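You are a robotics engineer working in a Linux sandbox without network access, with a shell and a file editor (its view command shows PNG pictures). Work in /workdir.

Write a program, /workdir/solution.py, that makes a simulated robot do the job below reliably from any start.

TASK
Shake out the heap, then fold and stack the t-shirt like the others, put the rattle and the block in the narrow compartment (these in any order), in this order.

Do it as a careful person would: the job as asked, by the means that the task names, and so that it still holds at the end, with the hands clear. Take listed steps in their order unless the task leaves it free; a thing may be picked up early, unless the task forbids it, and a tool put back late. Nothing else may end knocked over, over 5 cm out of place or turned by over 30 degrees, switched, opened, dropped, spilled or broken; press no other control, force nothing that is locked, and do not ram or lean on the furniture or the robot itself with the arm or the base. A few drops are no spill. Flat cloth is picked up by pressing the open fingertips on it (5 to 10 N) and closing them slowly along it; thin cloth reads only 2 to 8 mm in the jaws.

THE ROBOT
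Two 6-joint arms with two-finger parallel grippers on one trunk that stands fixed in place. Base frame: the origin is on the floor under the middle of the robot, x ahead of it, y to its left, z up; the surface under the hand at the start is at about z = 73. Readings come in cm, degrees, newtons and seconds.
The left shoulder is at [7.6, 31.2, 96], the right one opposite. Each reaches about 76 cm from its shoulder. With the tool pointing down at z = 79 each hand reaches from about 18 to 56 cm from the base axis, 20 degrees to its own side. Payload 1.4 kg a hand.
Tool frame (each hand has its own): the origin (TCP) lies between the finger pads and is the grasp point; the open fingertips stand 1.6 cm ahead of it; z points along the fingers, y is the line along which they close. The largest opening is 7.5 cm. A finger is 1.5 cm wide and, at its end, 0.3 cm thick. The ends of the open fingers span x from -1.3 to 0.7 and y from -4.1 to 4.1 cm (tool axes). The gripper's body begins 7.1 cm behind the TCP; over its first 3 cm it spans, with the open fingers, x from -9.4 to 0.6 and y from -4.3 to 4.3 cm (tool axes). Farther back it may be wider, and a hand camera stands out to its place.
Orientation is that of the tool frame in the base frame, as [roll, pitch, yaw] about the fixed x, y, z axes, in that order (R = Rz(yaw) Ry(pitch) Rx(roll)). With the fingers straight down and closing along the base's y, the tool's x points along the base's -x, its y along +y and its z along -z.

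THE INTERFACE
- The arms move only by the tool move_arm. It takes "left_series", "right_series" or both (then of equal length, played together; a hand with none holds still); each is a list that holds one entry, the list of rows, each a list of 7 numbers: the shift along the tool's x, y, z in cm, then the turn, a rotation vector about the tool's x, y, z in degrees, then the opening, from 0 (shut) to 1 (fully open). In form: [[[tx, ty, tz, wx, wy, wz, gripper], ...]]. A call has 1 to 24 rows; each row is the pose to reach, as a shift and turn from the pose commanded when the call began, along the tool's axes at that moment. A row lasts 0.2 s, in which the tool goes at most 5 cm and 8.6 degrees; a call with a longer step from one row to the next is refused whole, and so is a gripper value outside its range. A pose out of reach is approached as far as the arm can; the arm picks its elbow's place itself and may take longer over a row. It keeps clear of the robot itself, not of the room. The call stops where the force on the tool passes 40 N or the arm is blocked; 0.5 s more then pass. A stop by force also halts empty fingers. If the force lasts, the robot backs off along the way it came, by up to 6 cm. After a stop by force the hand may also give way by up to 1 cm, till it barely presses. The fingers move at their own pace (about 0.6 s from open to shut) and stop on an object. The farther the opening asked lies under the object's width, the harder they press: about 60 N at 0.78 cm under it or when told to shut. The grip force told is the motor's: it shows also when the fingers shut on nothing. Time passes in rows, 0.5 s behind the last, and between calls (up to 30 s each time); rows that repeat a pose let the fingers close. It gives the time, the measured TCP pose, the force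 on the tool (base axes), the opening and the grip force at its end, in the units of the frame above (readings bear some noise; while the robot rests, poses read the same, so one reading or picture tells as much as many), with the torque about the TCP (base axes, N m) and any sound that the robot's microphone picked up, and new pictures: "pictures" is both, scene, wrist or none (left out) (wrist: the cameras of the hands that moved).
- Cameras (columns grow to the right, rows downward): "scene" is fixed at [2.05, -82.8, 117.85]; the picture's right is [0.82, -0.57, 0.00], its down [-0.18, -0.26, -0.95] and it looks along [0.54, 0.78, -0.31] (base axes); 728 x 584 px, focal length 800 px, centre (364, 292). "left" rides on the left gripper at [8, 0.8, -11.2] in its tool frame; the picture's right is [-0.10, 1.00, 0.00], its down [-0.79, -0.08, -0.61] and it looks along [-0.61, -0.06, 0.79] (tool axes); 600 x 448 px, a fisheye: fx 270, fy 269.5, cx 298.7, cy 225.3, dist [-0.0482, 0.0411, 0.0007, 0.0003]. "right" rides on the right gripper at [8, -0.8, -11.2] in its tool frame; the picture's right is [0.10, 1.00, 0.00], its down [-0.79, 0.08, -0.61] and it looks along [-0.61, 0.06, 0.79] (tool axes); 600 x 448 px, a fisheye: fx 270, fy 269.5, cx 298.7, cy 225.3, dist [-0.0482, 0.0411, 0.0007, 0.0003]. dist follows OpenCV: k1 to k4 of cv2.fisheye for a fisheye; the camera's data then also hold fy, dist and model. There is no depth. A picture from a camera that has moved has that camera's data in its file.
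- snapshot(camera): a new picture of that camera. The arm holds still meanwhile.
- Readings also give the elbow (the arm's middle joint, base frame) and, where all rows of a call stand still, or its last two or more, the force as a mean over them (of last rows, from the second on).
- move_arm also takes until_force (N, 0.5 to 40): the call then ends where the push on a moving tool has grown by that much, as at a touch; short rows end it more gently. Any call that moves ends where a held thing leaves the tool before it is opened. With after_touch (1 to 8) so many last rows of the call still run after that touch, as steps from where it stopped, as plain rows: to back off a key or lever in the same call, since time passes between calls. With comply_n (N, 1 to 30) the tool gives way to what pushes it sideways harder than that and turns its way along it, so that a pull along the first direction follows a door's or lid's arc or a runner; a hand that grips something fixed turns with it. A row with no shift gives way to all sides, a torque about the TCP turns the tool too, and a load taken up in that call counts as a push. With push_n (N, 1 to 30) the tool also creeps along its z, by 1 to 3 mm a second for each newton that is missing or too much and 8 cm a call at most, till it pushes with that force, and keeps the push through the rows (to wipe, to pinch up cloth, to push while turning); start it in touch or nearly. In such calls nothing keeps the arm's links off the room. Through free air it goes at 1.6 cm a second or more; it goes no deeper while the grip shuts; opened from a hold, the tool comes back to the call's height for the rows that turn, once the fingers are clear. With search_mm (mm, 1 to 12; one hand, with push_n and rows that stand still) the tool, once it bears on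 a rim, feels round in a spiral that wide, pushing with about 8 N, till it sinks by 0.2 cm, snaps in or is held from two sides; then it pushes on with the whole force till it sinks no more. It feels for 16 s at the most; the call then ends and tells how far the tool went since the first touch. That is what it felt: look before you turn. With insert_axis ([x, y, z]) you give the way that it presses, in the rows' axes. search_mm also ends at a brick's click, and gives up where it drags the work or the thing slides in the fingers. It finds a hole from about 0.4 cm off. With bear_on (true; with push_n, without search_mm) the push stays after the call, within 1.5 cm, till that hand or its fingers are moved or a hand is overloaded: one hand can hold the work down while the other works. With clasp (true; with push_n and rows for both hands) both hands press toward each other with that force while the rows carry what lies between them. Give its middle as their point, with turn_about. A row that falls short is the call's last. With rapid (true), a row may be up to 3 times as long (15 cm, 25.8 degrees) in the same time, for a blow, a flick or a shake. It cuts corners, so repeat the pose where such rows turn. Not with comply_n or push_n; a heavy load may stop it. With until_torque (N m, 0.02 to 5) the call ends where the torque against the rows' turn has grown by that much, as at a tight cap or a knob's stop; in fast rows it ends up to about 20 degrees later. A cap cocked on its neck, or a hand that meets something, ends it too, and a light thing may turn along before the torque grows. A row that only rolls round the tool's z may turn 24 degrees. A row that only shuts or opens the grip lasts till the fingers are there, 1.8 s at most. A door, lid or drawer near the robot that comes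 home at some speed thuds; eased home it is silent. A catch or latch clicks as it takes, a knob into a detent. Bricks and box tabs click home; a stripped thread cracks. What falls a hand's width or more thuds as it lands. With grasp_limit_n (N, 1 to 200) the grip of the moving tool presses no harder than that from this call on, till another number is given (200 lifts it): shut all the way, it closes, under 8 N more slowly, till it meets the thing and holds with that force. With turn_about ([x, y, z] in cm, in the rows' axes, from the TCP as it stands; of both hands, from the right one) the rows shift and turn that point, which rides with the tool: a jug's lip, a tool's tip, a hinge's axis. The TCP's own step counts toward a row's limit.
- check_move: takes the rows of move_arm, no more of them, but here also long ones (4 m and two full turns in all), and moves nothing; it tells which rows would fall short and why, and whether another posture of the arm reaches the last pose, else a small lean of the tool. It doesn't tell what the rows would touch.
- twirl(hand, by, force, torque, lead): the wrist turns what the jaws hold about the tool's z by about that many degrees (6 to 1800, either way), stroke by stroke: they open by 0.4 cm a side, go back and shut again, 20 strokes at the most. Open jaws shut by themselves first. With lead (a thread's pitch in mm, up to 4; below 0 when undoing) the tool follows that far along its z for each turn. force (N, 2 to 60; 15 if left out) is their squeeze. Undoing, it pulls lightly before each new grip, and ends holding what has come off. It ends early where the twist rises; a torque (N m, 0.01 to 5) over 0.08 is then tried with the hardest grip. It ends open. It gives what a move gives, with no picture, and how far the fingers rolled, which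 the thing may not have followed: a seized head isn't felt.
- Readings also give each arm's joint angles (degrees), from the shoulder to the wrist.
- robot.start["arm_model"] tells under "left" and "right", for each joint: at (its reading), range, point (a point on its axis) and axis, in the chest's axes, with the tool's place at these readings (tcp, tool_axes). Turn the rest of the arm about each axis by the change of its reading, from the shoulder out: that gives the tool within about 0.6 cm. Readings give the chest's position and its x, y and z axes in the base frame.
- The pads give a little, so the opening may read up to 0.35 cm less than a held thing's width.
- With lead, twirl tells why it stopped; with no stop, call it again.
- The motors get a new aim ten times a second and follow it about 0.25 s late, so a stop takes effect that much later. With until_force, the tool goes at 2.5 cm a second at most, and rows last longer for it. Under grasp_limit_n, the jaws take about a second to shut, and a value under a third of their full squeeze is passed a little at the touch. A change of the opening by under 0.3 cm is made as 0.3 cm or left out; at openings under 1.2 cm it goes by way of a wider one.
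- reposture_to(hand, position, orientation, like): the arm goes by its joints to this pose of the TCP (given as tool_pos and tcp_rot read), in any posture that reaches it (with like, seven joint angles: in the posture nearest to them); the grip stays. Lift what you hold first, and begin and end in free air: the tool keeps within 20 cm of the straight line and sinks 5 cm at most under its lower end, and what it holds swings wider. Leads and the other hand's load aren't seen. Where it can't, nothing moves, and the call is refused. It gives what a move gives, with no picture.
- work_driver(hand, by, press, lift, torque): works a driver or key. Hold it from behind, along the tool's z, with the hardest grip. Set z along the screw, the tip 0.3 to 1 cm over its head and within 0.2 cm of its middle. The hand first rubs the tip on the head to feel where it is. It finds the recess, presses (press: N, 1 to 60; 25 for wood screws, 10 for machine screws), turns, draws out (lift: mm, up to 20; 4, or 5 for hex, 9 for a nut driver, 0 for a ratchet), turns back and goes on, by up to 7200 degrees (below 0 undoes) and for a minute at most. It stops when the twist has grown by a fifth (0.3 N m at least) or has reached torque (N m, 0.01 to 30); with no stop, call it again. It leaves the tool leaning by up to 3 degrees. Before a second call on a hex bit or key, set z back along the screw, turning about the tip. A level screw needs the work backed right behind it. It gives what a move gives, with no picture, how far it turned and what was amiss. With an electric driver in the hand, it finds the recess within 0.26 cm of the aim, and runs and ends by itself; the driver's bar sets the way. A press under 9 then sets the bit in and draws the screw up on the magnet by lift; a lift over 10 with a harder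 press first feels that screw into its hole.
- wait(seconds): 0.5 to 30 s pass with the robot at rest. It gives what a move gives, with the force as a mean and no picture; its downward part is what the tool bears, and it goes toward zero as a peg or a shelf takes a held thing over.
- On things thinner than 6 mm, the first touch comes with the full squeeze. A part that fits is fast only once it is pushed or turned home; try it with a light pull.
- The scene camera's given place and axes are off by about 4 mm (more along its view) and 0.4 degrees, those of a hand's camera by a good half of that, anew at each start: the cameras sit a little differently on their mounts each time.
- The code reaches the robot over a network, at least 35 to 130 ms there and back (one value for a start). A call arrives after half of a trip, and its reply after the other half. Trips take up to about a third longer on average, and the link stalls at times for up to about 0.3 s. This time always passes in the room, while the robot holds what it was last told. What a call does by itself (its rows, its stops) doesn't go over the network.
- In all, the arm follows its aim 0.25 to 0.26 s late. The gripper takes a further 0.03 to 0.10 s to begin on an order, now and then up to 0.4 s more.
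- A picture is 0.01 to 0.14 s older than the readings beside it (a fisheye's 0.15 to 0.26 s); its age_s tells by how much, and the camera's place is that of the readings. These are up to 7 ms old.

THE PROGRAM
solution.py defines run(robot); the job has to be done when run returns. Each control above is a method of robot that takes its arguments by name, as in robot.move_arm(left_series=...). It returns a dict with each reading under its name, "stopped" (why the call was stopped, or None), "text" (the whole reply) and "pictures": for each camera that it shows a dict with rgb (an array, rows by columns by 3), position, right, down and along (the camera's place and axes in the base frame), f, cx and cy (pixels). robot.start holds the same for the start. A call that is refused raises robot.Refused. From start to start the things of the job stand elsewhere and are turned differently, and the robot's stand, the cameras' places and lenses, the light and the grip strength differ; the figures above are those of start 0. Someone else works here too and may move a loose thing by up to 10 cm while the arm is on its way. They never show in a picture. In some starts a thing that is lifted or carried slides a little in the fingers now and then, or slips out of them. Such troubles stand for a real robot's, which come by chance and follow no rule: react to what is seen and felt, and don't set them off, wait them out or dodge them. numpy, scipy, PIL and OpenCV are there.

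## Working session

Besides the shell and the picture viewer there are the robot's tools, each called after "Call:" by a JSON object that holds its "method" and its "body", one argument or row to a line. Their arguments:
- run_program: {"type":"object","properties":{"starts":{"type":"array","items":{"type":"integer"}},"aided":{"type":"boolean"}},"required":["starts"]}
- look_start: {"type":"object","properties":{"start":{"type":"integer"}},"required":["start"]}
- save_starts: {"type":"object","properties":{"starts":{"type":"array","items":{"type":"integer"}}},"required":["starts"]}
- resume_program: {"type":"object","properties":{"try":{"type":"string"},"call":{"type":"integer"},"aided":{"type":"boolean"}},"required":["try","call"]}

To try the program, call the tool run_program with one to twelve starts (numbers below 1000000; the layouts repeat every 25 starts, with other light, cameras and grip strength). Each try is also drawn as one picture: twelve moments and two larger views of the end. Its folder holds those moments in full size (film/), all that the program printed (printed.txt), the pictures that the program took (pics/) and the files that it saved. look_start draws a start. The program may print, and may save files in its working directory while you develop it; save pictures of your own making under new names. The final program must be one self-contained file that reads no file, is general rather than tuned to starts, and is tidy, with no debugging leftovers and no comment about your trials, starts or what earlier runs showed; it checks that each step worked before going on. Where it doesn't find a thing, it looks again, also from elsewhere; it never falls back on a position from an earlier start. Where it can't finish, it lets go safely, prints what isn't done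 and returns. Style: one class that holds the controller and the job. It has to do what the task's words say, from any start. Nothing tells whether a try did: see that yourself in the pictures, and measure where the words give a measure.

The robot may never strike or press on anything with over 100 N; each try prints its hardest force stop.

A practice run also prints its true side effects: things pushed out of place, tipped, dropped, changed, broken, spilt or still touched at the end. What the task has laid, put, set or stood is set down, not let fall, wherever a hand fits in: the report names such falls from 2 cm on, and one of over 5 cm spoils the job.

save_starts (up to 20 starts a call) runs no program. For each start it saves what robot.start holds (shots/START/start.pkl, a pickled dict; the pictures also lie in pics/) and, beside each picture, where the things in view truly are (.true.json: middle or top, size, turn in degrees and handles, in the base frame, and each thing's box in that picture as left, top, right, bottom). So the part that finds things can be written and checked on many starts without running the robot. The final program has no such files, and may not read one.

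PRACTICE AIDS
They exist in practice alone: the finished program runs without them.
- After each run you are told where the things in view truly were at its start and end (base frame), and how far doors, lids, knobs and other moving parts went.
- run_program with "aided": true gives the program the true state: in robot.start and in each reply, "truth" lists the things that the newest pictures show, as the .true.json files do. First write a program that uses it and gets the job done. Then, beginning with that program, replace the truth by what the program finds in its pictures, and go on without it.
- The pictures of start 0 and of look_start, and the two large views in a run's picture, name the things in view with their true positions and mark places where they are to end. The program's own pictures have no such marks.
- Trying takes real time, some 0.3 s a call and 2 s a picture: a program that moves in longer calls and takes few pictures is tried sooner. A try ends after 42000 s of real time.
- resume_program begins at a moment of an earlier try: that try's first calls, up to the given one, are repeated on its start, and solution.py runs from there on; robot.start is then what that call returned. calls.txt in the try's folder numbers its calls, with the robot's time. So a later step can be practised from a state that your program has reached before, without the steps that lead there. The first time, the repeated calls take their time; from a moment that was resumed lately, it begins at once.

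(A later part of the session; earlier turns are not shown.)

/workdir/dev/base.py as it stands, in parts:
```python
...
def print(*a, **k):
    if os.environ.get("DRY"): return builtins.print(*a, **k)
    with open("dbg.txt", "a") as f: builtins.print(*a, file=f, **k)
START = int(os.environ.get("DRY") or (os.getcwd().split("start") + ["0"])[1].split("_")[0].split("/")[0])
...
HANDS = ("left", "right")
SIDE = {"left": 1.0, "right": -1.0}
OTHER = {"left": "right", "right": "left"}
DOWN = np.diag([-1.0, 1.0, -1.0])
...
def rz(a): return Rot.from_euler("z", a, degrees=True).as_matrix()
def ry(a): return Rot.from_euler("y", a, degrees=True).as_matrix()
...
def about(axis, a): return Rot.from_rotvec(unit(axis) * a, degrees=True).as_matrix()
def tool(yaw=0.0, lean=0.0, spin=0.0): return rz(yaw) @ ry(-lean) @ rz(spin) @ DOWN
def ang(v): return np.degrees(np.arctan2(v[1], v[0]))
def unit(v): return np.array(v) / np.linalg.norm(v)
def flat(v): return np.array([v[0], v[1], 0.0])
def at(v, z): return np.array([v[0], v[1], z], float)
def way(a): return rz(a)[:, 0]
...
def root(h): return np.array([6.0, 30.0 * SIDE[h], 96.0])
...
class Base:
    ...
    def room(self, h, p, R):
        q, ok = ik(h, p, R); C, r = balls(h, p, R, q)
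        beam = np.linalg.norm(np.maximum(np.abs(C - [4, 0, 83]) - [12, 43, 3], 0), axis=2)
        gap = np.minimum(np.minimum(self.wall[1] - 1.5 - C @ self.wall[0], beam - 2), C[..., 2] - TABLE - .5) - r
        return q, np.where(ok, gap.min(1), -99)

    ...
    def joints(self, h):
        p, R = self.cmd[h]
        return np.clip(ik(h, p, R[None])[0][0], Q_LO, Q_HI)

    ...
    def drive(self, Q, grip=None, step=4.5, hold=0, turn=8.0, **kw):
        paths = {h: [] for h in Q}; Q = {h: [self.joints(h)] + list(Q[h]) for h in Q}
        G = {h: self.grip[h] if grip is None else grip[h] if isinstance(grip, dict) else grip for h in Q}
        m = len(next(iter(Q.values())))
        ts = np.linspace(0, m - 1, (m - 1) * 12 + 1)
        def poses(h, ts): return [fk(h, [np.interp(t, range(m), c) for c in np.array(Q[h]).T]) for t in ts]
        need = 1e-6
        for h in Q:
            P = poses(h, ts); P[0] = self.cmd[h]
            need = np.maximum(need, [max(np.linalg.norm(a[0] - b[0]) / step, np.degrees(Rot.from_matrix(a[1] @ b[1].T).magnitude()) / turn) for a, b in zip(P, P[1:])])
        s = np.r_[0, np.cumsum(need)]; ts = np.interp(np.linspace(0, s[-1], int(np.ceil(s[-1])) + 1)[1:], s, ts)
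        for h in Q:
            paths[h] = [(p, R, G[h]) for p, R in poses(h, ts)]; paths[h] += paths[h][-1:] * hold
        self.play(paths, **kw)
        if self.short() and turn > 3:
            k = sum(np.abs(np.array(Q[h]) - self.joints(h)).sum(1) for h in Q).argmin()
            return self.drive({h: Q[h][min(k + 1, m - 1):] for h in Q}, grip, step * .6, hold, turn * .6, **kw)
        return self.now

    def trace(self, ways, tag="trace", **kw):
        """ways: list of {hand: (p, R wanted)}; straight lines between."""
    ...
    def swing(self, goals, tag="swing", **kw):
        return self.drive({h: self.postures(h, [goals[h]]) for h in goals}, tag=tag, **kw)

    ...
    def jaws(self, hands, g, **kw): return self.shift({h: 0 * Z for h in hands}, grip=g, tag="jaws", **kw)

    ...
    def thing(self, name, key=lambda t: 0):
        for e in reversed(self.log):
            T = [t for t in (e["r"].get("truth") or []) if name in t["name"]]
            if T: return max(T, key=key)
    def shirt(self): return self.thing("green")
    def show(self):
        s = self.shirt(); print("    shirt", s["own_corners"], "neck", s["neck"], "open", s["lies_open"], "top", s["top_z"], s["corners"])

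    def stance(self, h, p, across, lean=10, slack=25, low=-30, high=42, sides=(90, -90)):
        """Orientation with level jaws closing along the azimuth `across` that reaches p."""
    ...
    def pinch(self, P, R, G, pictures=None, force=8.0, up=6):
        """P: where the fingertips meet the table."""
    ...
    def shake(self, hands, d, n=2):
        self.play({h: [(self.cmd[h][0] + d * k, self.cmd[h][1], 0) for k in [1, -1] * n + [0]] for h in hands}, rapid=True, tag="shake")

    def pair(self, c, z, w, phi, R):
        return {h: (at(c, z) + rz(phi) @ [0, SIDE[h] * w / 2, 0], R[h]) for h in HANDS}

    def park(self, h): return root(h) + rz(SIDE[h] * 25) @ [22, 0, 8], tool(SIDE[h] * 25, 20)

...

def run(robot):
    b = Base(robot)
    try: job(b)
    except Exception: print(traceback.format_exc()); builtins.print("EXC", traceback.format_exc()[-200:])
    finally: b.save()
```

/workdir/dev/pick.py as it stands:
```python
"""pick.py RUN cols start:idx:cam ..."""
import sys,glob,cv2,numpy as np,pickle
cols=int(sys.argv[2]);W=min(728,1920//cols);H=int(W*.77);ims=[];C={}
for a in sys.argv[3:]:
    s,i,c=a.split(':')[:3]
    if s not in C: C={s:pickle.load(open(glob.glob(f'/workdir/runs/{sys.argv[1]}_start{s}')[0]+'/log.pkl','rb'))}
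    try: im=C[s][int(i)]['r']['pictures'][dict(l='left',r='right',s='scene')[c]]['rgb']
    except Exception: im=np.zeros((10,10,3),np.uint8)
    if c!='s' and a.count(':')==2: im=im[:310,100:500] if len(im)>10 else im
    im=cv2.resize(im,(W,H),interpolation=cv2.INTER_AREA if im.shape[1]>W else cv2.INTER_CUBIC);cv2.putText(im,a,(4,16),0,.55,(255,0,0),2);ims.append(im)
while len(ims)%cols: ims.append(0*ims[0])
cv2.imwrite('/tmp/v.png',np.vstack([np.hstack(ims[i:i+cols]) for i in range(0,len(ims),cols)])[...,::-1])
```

View /tmp/v.png

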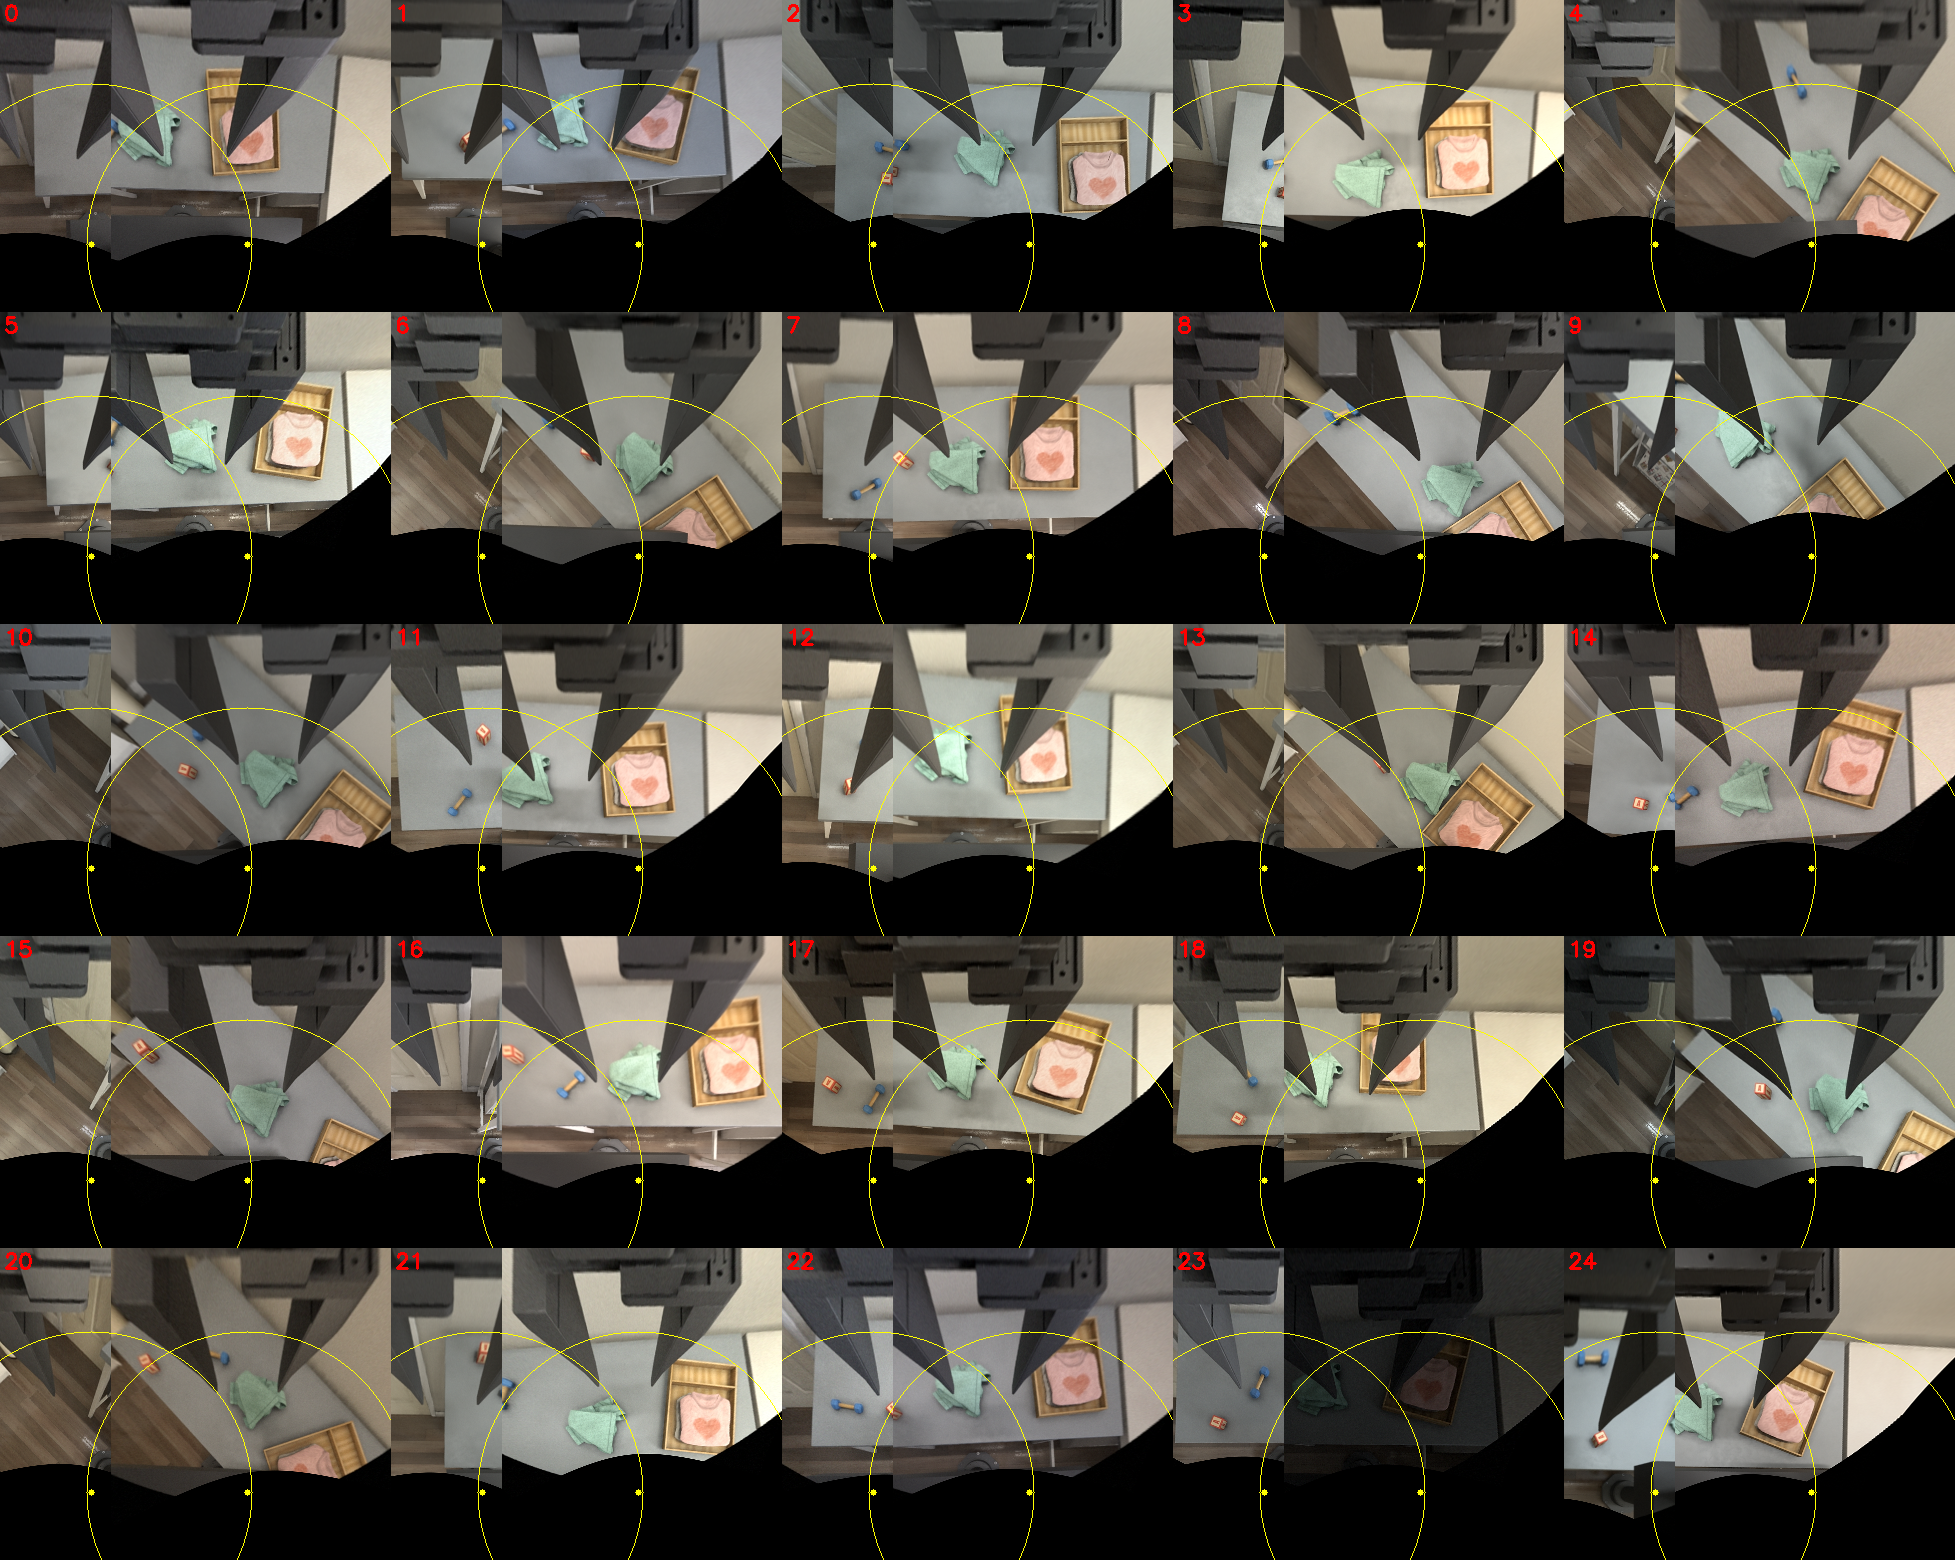

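```bash
cd /workdir/dev; python tops.py 009 "[0,1]" 6 28; python -c "
import cv2;a=cv2.imread('/tmp/v.png');cv2.imwrite('/tmp/v.png',a[:640])"
```

```text
(no output)
```

View /tmp/v.png

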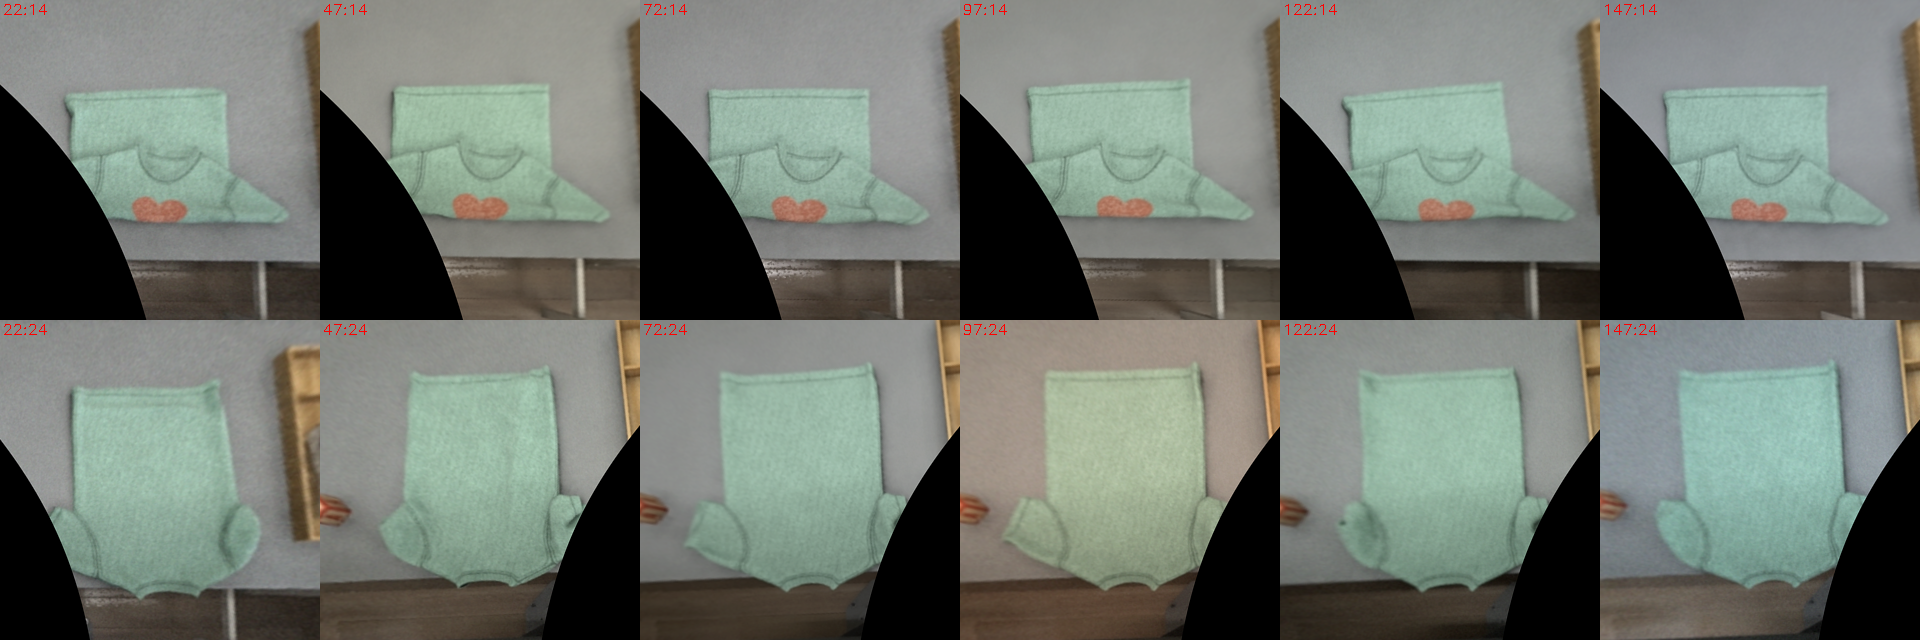

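```bash
cd /workdir/dev; python tops.py 009 "[3]" 6 24; cp /tmp/v.png /tmp/a.png; python tops.py 010 "[1,2,3,4]" 8 24; python -c "
import cv2,numpy as np;a=cv2.imread('/tmp/v.png');b=cv2.imread('/tmp/a.png');cv2.imwrite('/tmp/v.png',np.vstack([b,a]))"
```

```text
(no output)
```

View /tmp/v.png

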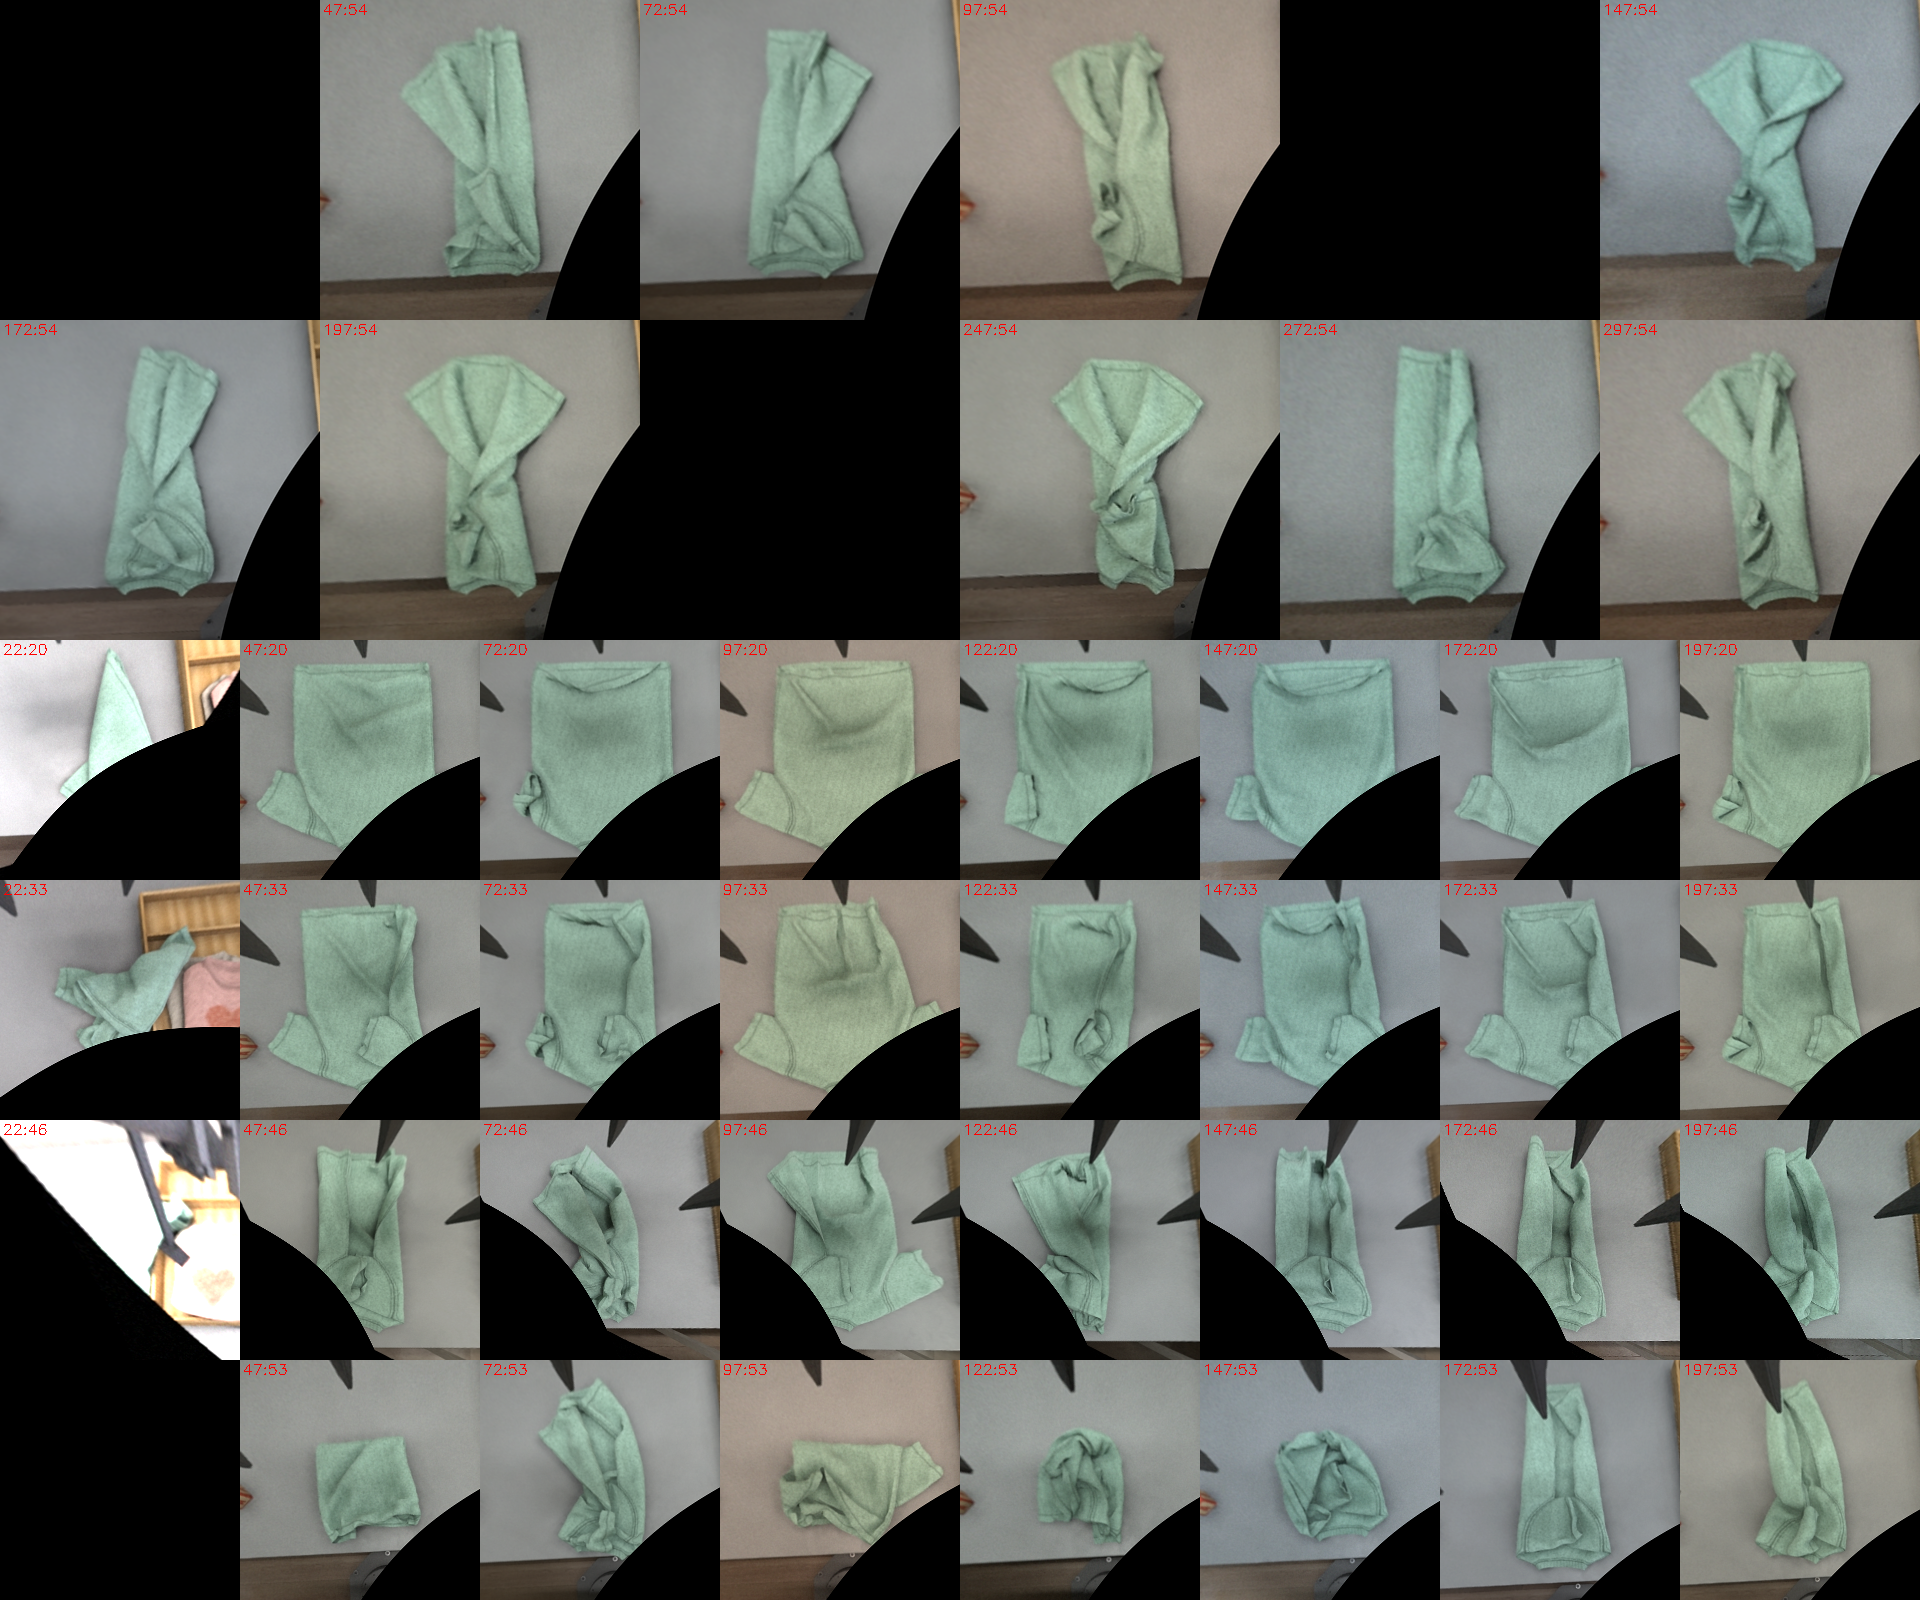

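```bash
cd /workdir/dev; grep -E "^[0-9]+ " ../runs/010_start47/dbg.txt | awk '{printf "%s:%s ",$1,$2}'; python pick.py 010 4 47:53:r:f 47:56:r 47:57:s 47:58:l:f 47:59:s 47:60:s 47:63:s 47:63:r:f
```

```text
0:start 1:above 2:down 3:jaws 4:trace 5:shake 6:trace 7:trace 8:jaws 9:trace 10:view 11:above 12:down 13:jaws 14:trace 15:shake 16:trace 17:trace 18:jaws 19:trace 20:view 21:above 22:down 23:jaws 24:trace 25:jaws 26:trace 27:above 28:down 29:jaws 30:trace 31:jaws 32:trace 33:view 34:above 35:down 36:jaws 37:trace 38:jaws 39:trace 40:above 41:down 42:jaws 43:trace 44:jaws 45:trace 46:view 47:above 48:down 49:jaws 50:trace 51:jaws 52:trace 53:view 54:above 55:down 56:jaws 57:trace 58:hang 59:trace 60:trace 61:jaws 62:trace 63:view 
```

View /tmp/v.png

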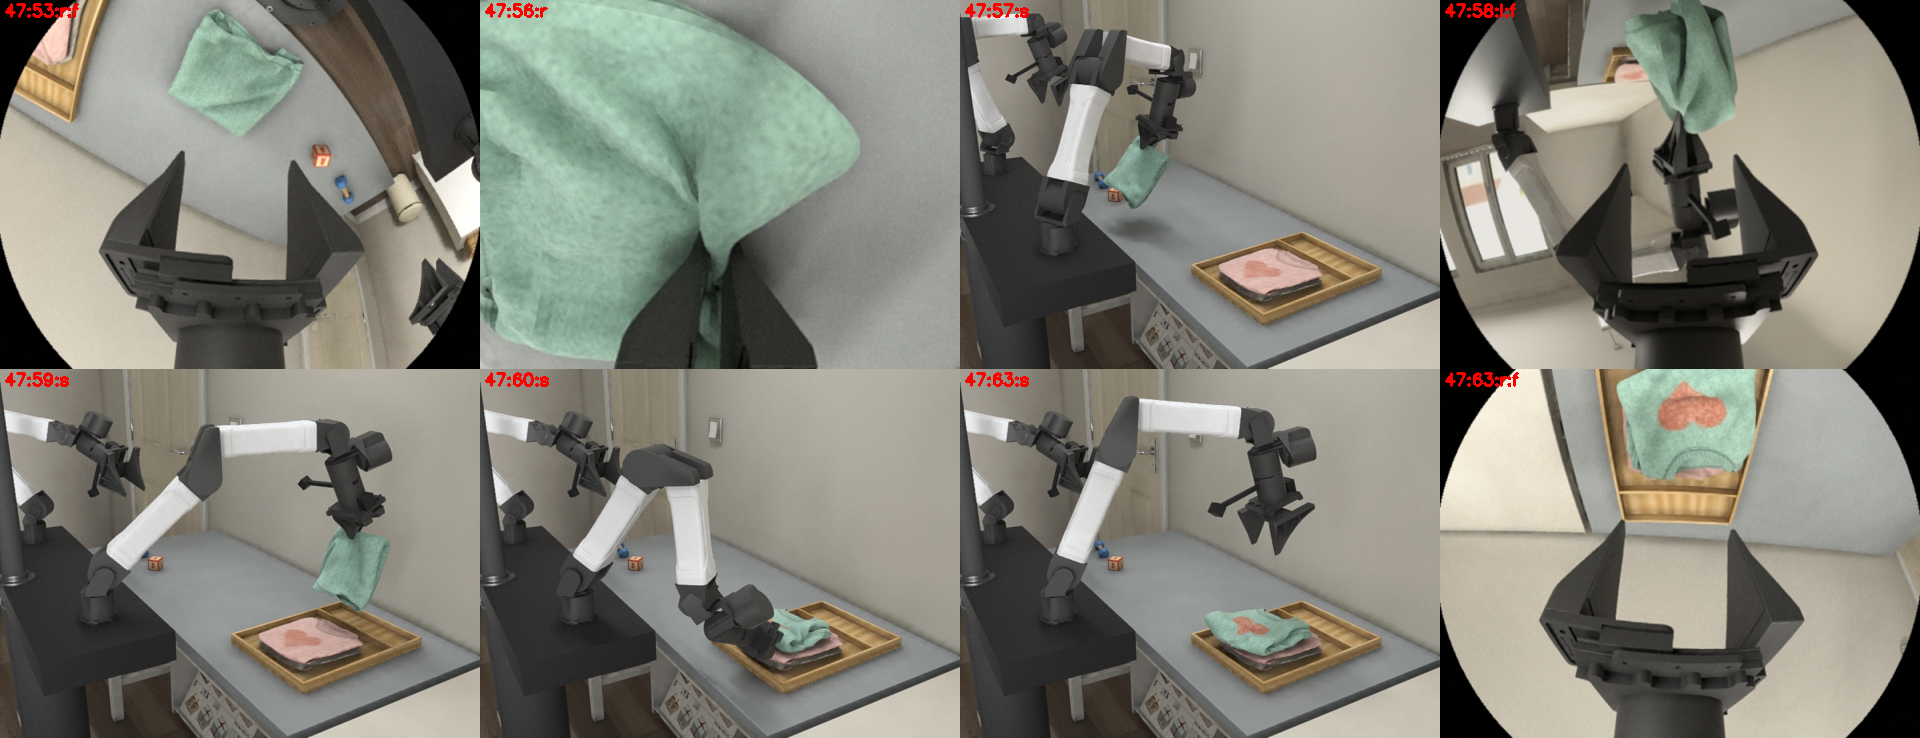

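```bash
cd /workdir/dev; python - <<'E'
s=open('base.py').read()
new='''    def viewpoint(self, h, points):
        """A pose from which the hand's camera has all the points in free view, as steeply and closely as it can."""
        points = np.array(points, float); c = (points.max(0) + points.min(0)) / 2
        back = unit(flat(root(h) - c)); eye_t = np.array([8, .8 * SIDE[h], -11.2])
        axes = np.array([[-.1 * SIDE[h], 1, 0], [-.79, -.08 * SIDE[h], -.61], [-.61, -.06 * SIDE[h], .79]])
        G = np.array([(d, z, a, r) for d in range(-16, 41, 8) for z in range(20, 57, 4) for a in (-24, -12, 0, 12, 24) for r in range(-120, 121, 15)], float)
        eyes = c + G[:, :1] * back + G[:, 1:2] * Z
        Rs = rz(ang(-back)) @ Rot.from_euler("xzy", np.c_[G[:, 2], G[:, 3], -np.degrees(np.arctan2(G[:, 0], G[:, 1]))], degrees=True).as_matrix() @ DOWN @ ry(16)
        ps = eyes - Rs @ eye_t
        q, gap = self.room(h, ps, Rs)
        v = (points[None] - eyes[:, None]) @ Rs @ axes.T
        off = np.hypot(v[..., 0], v[..., 1]); k = 270 * np.arctan2(off, v[..., 2]) / off
        x, y = np.abs(k * v[..., 0]), k * v[..., 1]
        spare = np.minimum(np.minimum(y + 220, 285 - np.hypot(x, y)), np.minimum(10 + .7 * x, 70) - y).min(1)
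        cost = np.maximum(22 - spare, 0) + .5 * np.abs(G[:, 0]) + .3 * G[:, 1] + .1 * np.abs(G[:, 2]) + .04 * np.abs(q - self.joints(h)).max(1) + 1e3 * (gap < 1)
        k = cost.argmin(); print("    viewpoint", h, G[k], "spare", spare[k].round(), "cost", cost[k].round())
        return ps[k], Rs[k]

    def survey(self, h, points, pictures="wrist"):
        self.swing({h: self.viewpoint(h, points), OTHER[h]: self.park(OTHER[h])}, grip={h: 0.0, OTHER[h]: self.grip[OTHER[h]]}, hold=1, pictures=pictures, tag="view"); self.show()

def run(robot):'''
s=s.replace("def run(robot):",new)
s=s.replace("(p, R, G[h]) for p, R in poses(h, ts)]; paths","(p, R, G[h]) for p, R in poses(h, ts)]; paths")
open('base.py','w').write(s)
E
cat > e7.py <<'E'
DRY = os.environ.get("DRY")
def box(o, a, w, y0, y1, z=73): return [at(o + a * y + np.cross(a, Z) * x, z) for x in (-w, w) for y in (y0, y1)]
def tip(R): return R @ [-0.3, 0, 1.6]

def open_by_cuffs(b, y0, x0):
    s = b.shirt(); c = flat(s["centre"]); a = ang(np.array(s["neck"]) - c) + 23
    s3 = c + rz(a) @ [-7.2, 6.8, 75]; s2 = c + rz(a) @ [4.0, -9.3, 75]
    b.pinch(dict(left=s3, right=s2), dict(left=b.stance("left", s3, a + 130, 0), right=tool(a + 85, 30)), dict(left=.45, right=.6), force=5, up=7)
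    R = dict(left=tool(10, 10), right=tool(60, 10)); H = dict(left=tool(-20, 65, 30), right=tool(5, 65, 55))
    P = lambda x, z, w, R=R: b.pair([x0 + x, y0], z, w, 0, R)
    b.trace([P(0, 95, 26), P(0, 110, 38, H), P(0, 110, 45.5, H)]); w = b.gap()
    b.shake(HANDS, way(0) * 4)
    b.trace([P(17, 104, w)], hold=2)
    b.trace([P(12, 93, w), P(-4, 78, w), P(-15, 75.6, w)], step=3.5)
    b.jaws(HANDS, .5)
    b.trace([P(-15, 78, w + 4), P(-15, 86, w + 5)])

def open_by_hem(b, k, y0, x0):
    b.survey("right", box(at([x0 + 13, y0], 73), way(180), 20, 0, 29))
    C = np.array(b.shirt()["own_corners"]); L, R_ = (C[0], C[1]) if C[0][1] > C[1][1] else (C[1], C[0])
    if DRY: L, R_ = at([x0 + 11, y0 + 14.5], 73), at([x0 + 11, y0 - 14.5], 73)
    e = unit(flat(L - R_)); n = np.array([e[1], -e[0], 0])
    P = dict(left=at(L - e * 1.0 - n * 1.3, 75), right=at(R_ + e * 1.0 - n * 1.3, 75))
    R = {h: b.stance(h, P[h], ang(e)) for h in HANDS}
    b.pinch(P, R, .5)
    xh = (L[0] + R_[0]) / 2
    P = lambda x, z, w, R=R: b.pair([x, y0], z, w, 0, R)
    H = {h: tool(-SIDE[h] * 20, 60, SIDE[h] * 20) for h in HANDS}
    z, past = (97, 101, 105)[k % 3], (0, 7)[k // 3 % 2]
    b.trace([P(xh - 2, 86, 26.5), P(xh - 10, z - 2, 26.5), P(xh - 23 - past, z, 27, H)], hold=3, pictures="scene"); b.show()
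    w = min(27, b.gap() + .3); E = {h: b.stance(h, P(x0 + 17, 75, w)[h][0], 90) for h in HANDS}
    b.trace([P(xh - 12, 90, w), P(xh - 2, 79, w, E), P(x0 + 17, 75.4, w, E)], step=3.5)
    b.jaws(HANDS, .4)
    b.trace([P(x0 + 17, 78, w + 3, E), P(x0 + 13, 86, w + 6, E)])
    b.survey("right", box(at([x0 + 18, y0], 73), way(180), 20, 0, 39))

def fold(b, h, m, t, height, tilt, g=.5, z1=75.0, across=None, sweep=2.5, inset=None):
    """m: the cloth point under the inner fingertip; it travels to t."""
    u = unit(flat(t - m)); c = u if across is None else across
    p0 = at(m - c * g * 3.75, 75)
    R = b.stance(h, p0, ang(c), slack=30)
    b.pinch({h: p0}, {h: R}, g)
    p0 = at(p0, 73.5); p1 = at(t, z1); Rt = lambda t: about(np.cross(Z, u), tilt * t / np.pi) @ R
    b.trace([{h: (p0 + (p1 - p0) * (1 - np.cos(t)) / 2 + height * np.sin(t) * Z - tip(Rt(t)), Rt(t))} for t in np.linspace(0, np.pi, 9)[1:]], step=2.5, pictures="wrist")
    b.jaws([h], .3)
    p, R = b.cmd[h]
    b.trace([{h: (p + u * sweep + Z, R)}, {h: (p + u * (sweep + 2) + 4 * Z, R)}, {h: (p + u * (sweep + 2) + 9 * Z, R)}], step=3); b.show()

def side_fold(b, h, k, F):
    o, a, e = F; s = SIDE[h]; second = h == "left"
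    def now():
        C = np.array(b.shirt()["own_corners"])
        if DRY: return o + e * s * 14.5, o + e * s * 21.7 + a * 30
        return (C[0], C[3]) if h == "left" else (C[1], C[2])
    tilt = (40, 65)[k // 6 % 2]; d = (2.5, 6)[k % 2]
    m = flat(now()[0]) - e * s * 2.5 + a * d
    fold(b, h, m, o + a * (d + .8) + e * s * (1.8 + .16 * d), 4.5, tilt, z1=75 + .6 * second, across=-s * e, sweep=1.5)
    c = flat(now()[1]); ideal = o + e * s * 22 + a * 30.3
    if np.linalg.norm(c - ideal) > 4: print("SLEEVE", h, (c - o) @ e, (c - o) @ a); m = o + e * s * 15.5 + a * 27; t = o + a * 26.5 + e * s * 3.5
    else: m = c - e * s * 3.6 - a * 2.6; t = o + a * 26 + e * s * .6
    fold(b, h, m, t, 7, tilt, z1=75.3 + .6 * second)
    b.survey(h, box(o, a, 17, 0, 39))

def half_fold(b, k, F):
    o, a, e = F; s = b.shirt(); C = np.array(s["corners"]); n = flat(s["neck"])
    m = flat(np.array(s["own_corners"])[:2].mean(0)); m = m - a * ((m - o) @ a)
    if DRY: m, n = o, o + a * 37.6
    a = unit(n - m); h = "right"
    fold(b, h, m + a * 3.8, n - a * 5.3, (14, 11)[k // 2 % 2], 60, g=.7, z1=76.5)
    b.survey(h, box(o, a, 14, 14, 39))

def carry(b, k, F):
    o, a, e = F; h = "right"; s = b.shirt(); C = np.array(s["corners"])
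    m = C[np.argsort(C @ a)[:2]].mean(0); m = flat(m - e * ((m - s["centre"]) @ e))
    if DRY: m = o + a * 19
    R = tool(ang(-e), 0); hold = np.array([-.6, 0, .6])
    G = lambda p, R: {h: (p - R @ hold, R)}
    p = m + a * 1.0
    b.pinch({h: at(p + R @ ([-.3, 0, 1.6] - hold), 75)}, {h: R}, .9, up=8, force=5)
    b.trace([G(at(p + a * 4, 85), R), G(at(p + a * 10, 98), R)], step=3)
    pile = b.thing("compartment"); f = way(pile["yaw"] + 90); c = flat(pile["top"]) - 17.8 * f
    R = tool(ang(f) - 90, 0); T = lambda t: about(np.cross(f, Z), t) @ R
    b.trace([G(at(c + f * 11, 99), T(10))], step=3, hold=3, pictures="scene"); b.show()
    t = (35, 65)[k // 4 % 2]
    b.trace([G(at(c + f * 8, 95), T(15)), G(at(c - f * 1, 89), T(.7 * t)), G(at(c - f * 6, 83.5), T(t)), G(at(c - f * 8, 80.7), T(t))], step=2.5, pictures="both"); b.show()
    b.jaws([h], .4)
    p, R = b.cmd[h]
    b.trace([{h: (p - f * 5 + Z, R)}, {h: (p - f * 6 + 11 * Z, R)}], step=3)
    b.survey(h, box(c, f, 13, -13, 13, 78), "both"); print(c, f, b.thing("folded", lambda t: t["centre"][2]))

def job(b):
    k = START // 25
    y0, x0 = -4, 47; b.wall = (way(0), 77)
    open_by_cuffs(b, y0, x0)
    open_by_hem(b, k, y0, x0)
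    s = b.shirt(); C = np.array(s["own_corners"]); o = flat(C[:2].mean(0)); a = unit(flat(s["neck"]) - o)
    if DRY: o, a = flat([x0 + 18, y0]), way(180)
    elif np.linalg.norm(flat(s["neck"]) - o) < 33: return
    F = (o, a, np.cross(a, Z))
    side_fold(b, "right", k, F); side_fold(b, "left", k, F)
    half_fold(b, k, F)
    carry(b, k, F)
E
cat base.py e7.py > ../solution.py; for s in 22 297; do python dry.py $s | grep -E "IK|Error|viewpoint|line"; done;  python dry.py 22 | grep clock | tail -1
```

```text
    viewpoint right [ 16.  36.   0. -45.] spare 22.0 cost 22.0
    viewpoint right [ 40.  20.   0. -30.] spare 25.0 cost 30.0
    viewpoint right [   8.   52.   12. -120.] spare 23.0 cost 23.0
    viewpoint left [ 24.  40.   0. -45.] spare 23.0 cost 27.0
    viewpoint right [  0.  40. -24. 120.] spare 26.0 cost 17.0
    viewpoint right [  0.  32. -12. 105.] spare 28.0 cost 16.0
    viewpoint right [ 16.  36.   0. -45.] spare 22.0 cost 22.0
    viewpoint right [ 40.  20.   0. -30.] spare 25.0 cost 30.0
    viewpoint right [   8.   52.   12. -120.] spare 23.0 cost 23.0
    viewpoint left [ 24.  40.   0. -45.] spare 23.0 cost 27.0
    viewpoint right [  0.  40. -24. 120.] spare 26.0 cost 17.0
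    viewpoint right [  0.  32. -12. 105.] spare 28.0 cost 16.0
61 view wall 2.0 clock 130.0 stop None
```

```bash
cd /workdir/dev; sed -i 's/cost = np.maximum(22 - spare, 0) + .5 \* np.abs(G\[:, 0\])/cost = np.maximum(18 - spare, 0) + 30 * np.abs(G[:, 0]) \/ G[:, 1]/' base.py; cat base.py e7.py > ../solution.py; python dry.py 22 | grep -E "IK|Error|viewpoint|line"
```

```text
    viewpoint right [  0.  44. -12. 120.] spare 12.0 cost 24.0
    viewpoint right [  8.  56. -24. 120.] spare 18.0 cost 28.0
    viewpoint right [   8.   48.    0. -120.] spare 18.0 cost 22.0
    viewpoint left [ 16.  52.   0. 120.] spare 17.0 cost 28.0
    viewpoint right [  0.  40.   0. 120.] spare 19.0 cost 16.0
    viewpoint right [  0.  32.   0. 105.] spare 20.0 cost 15.0
```

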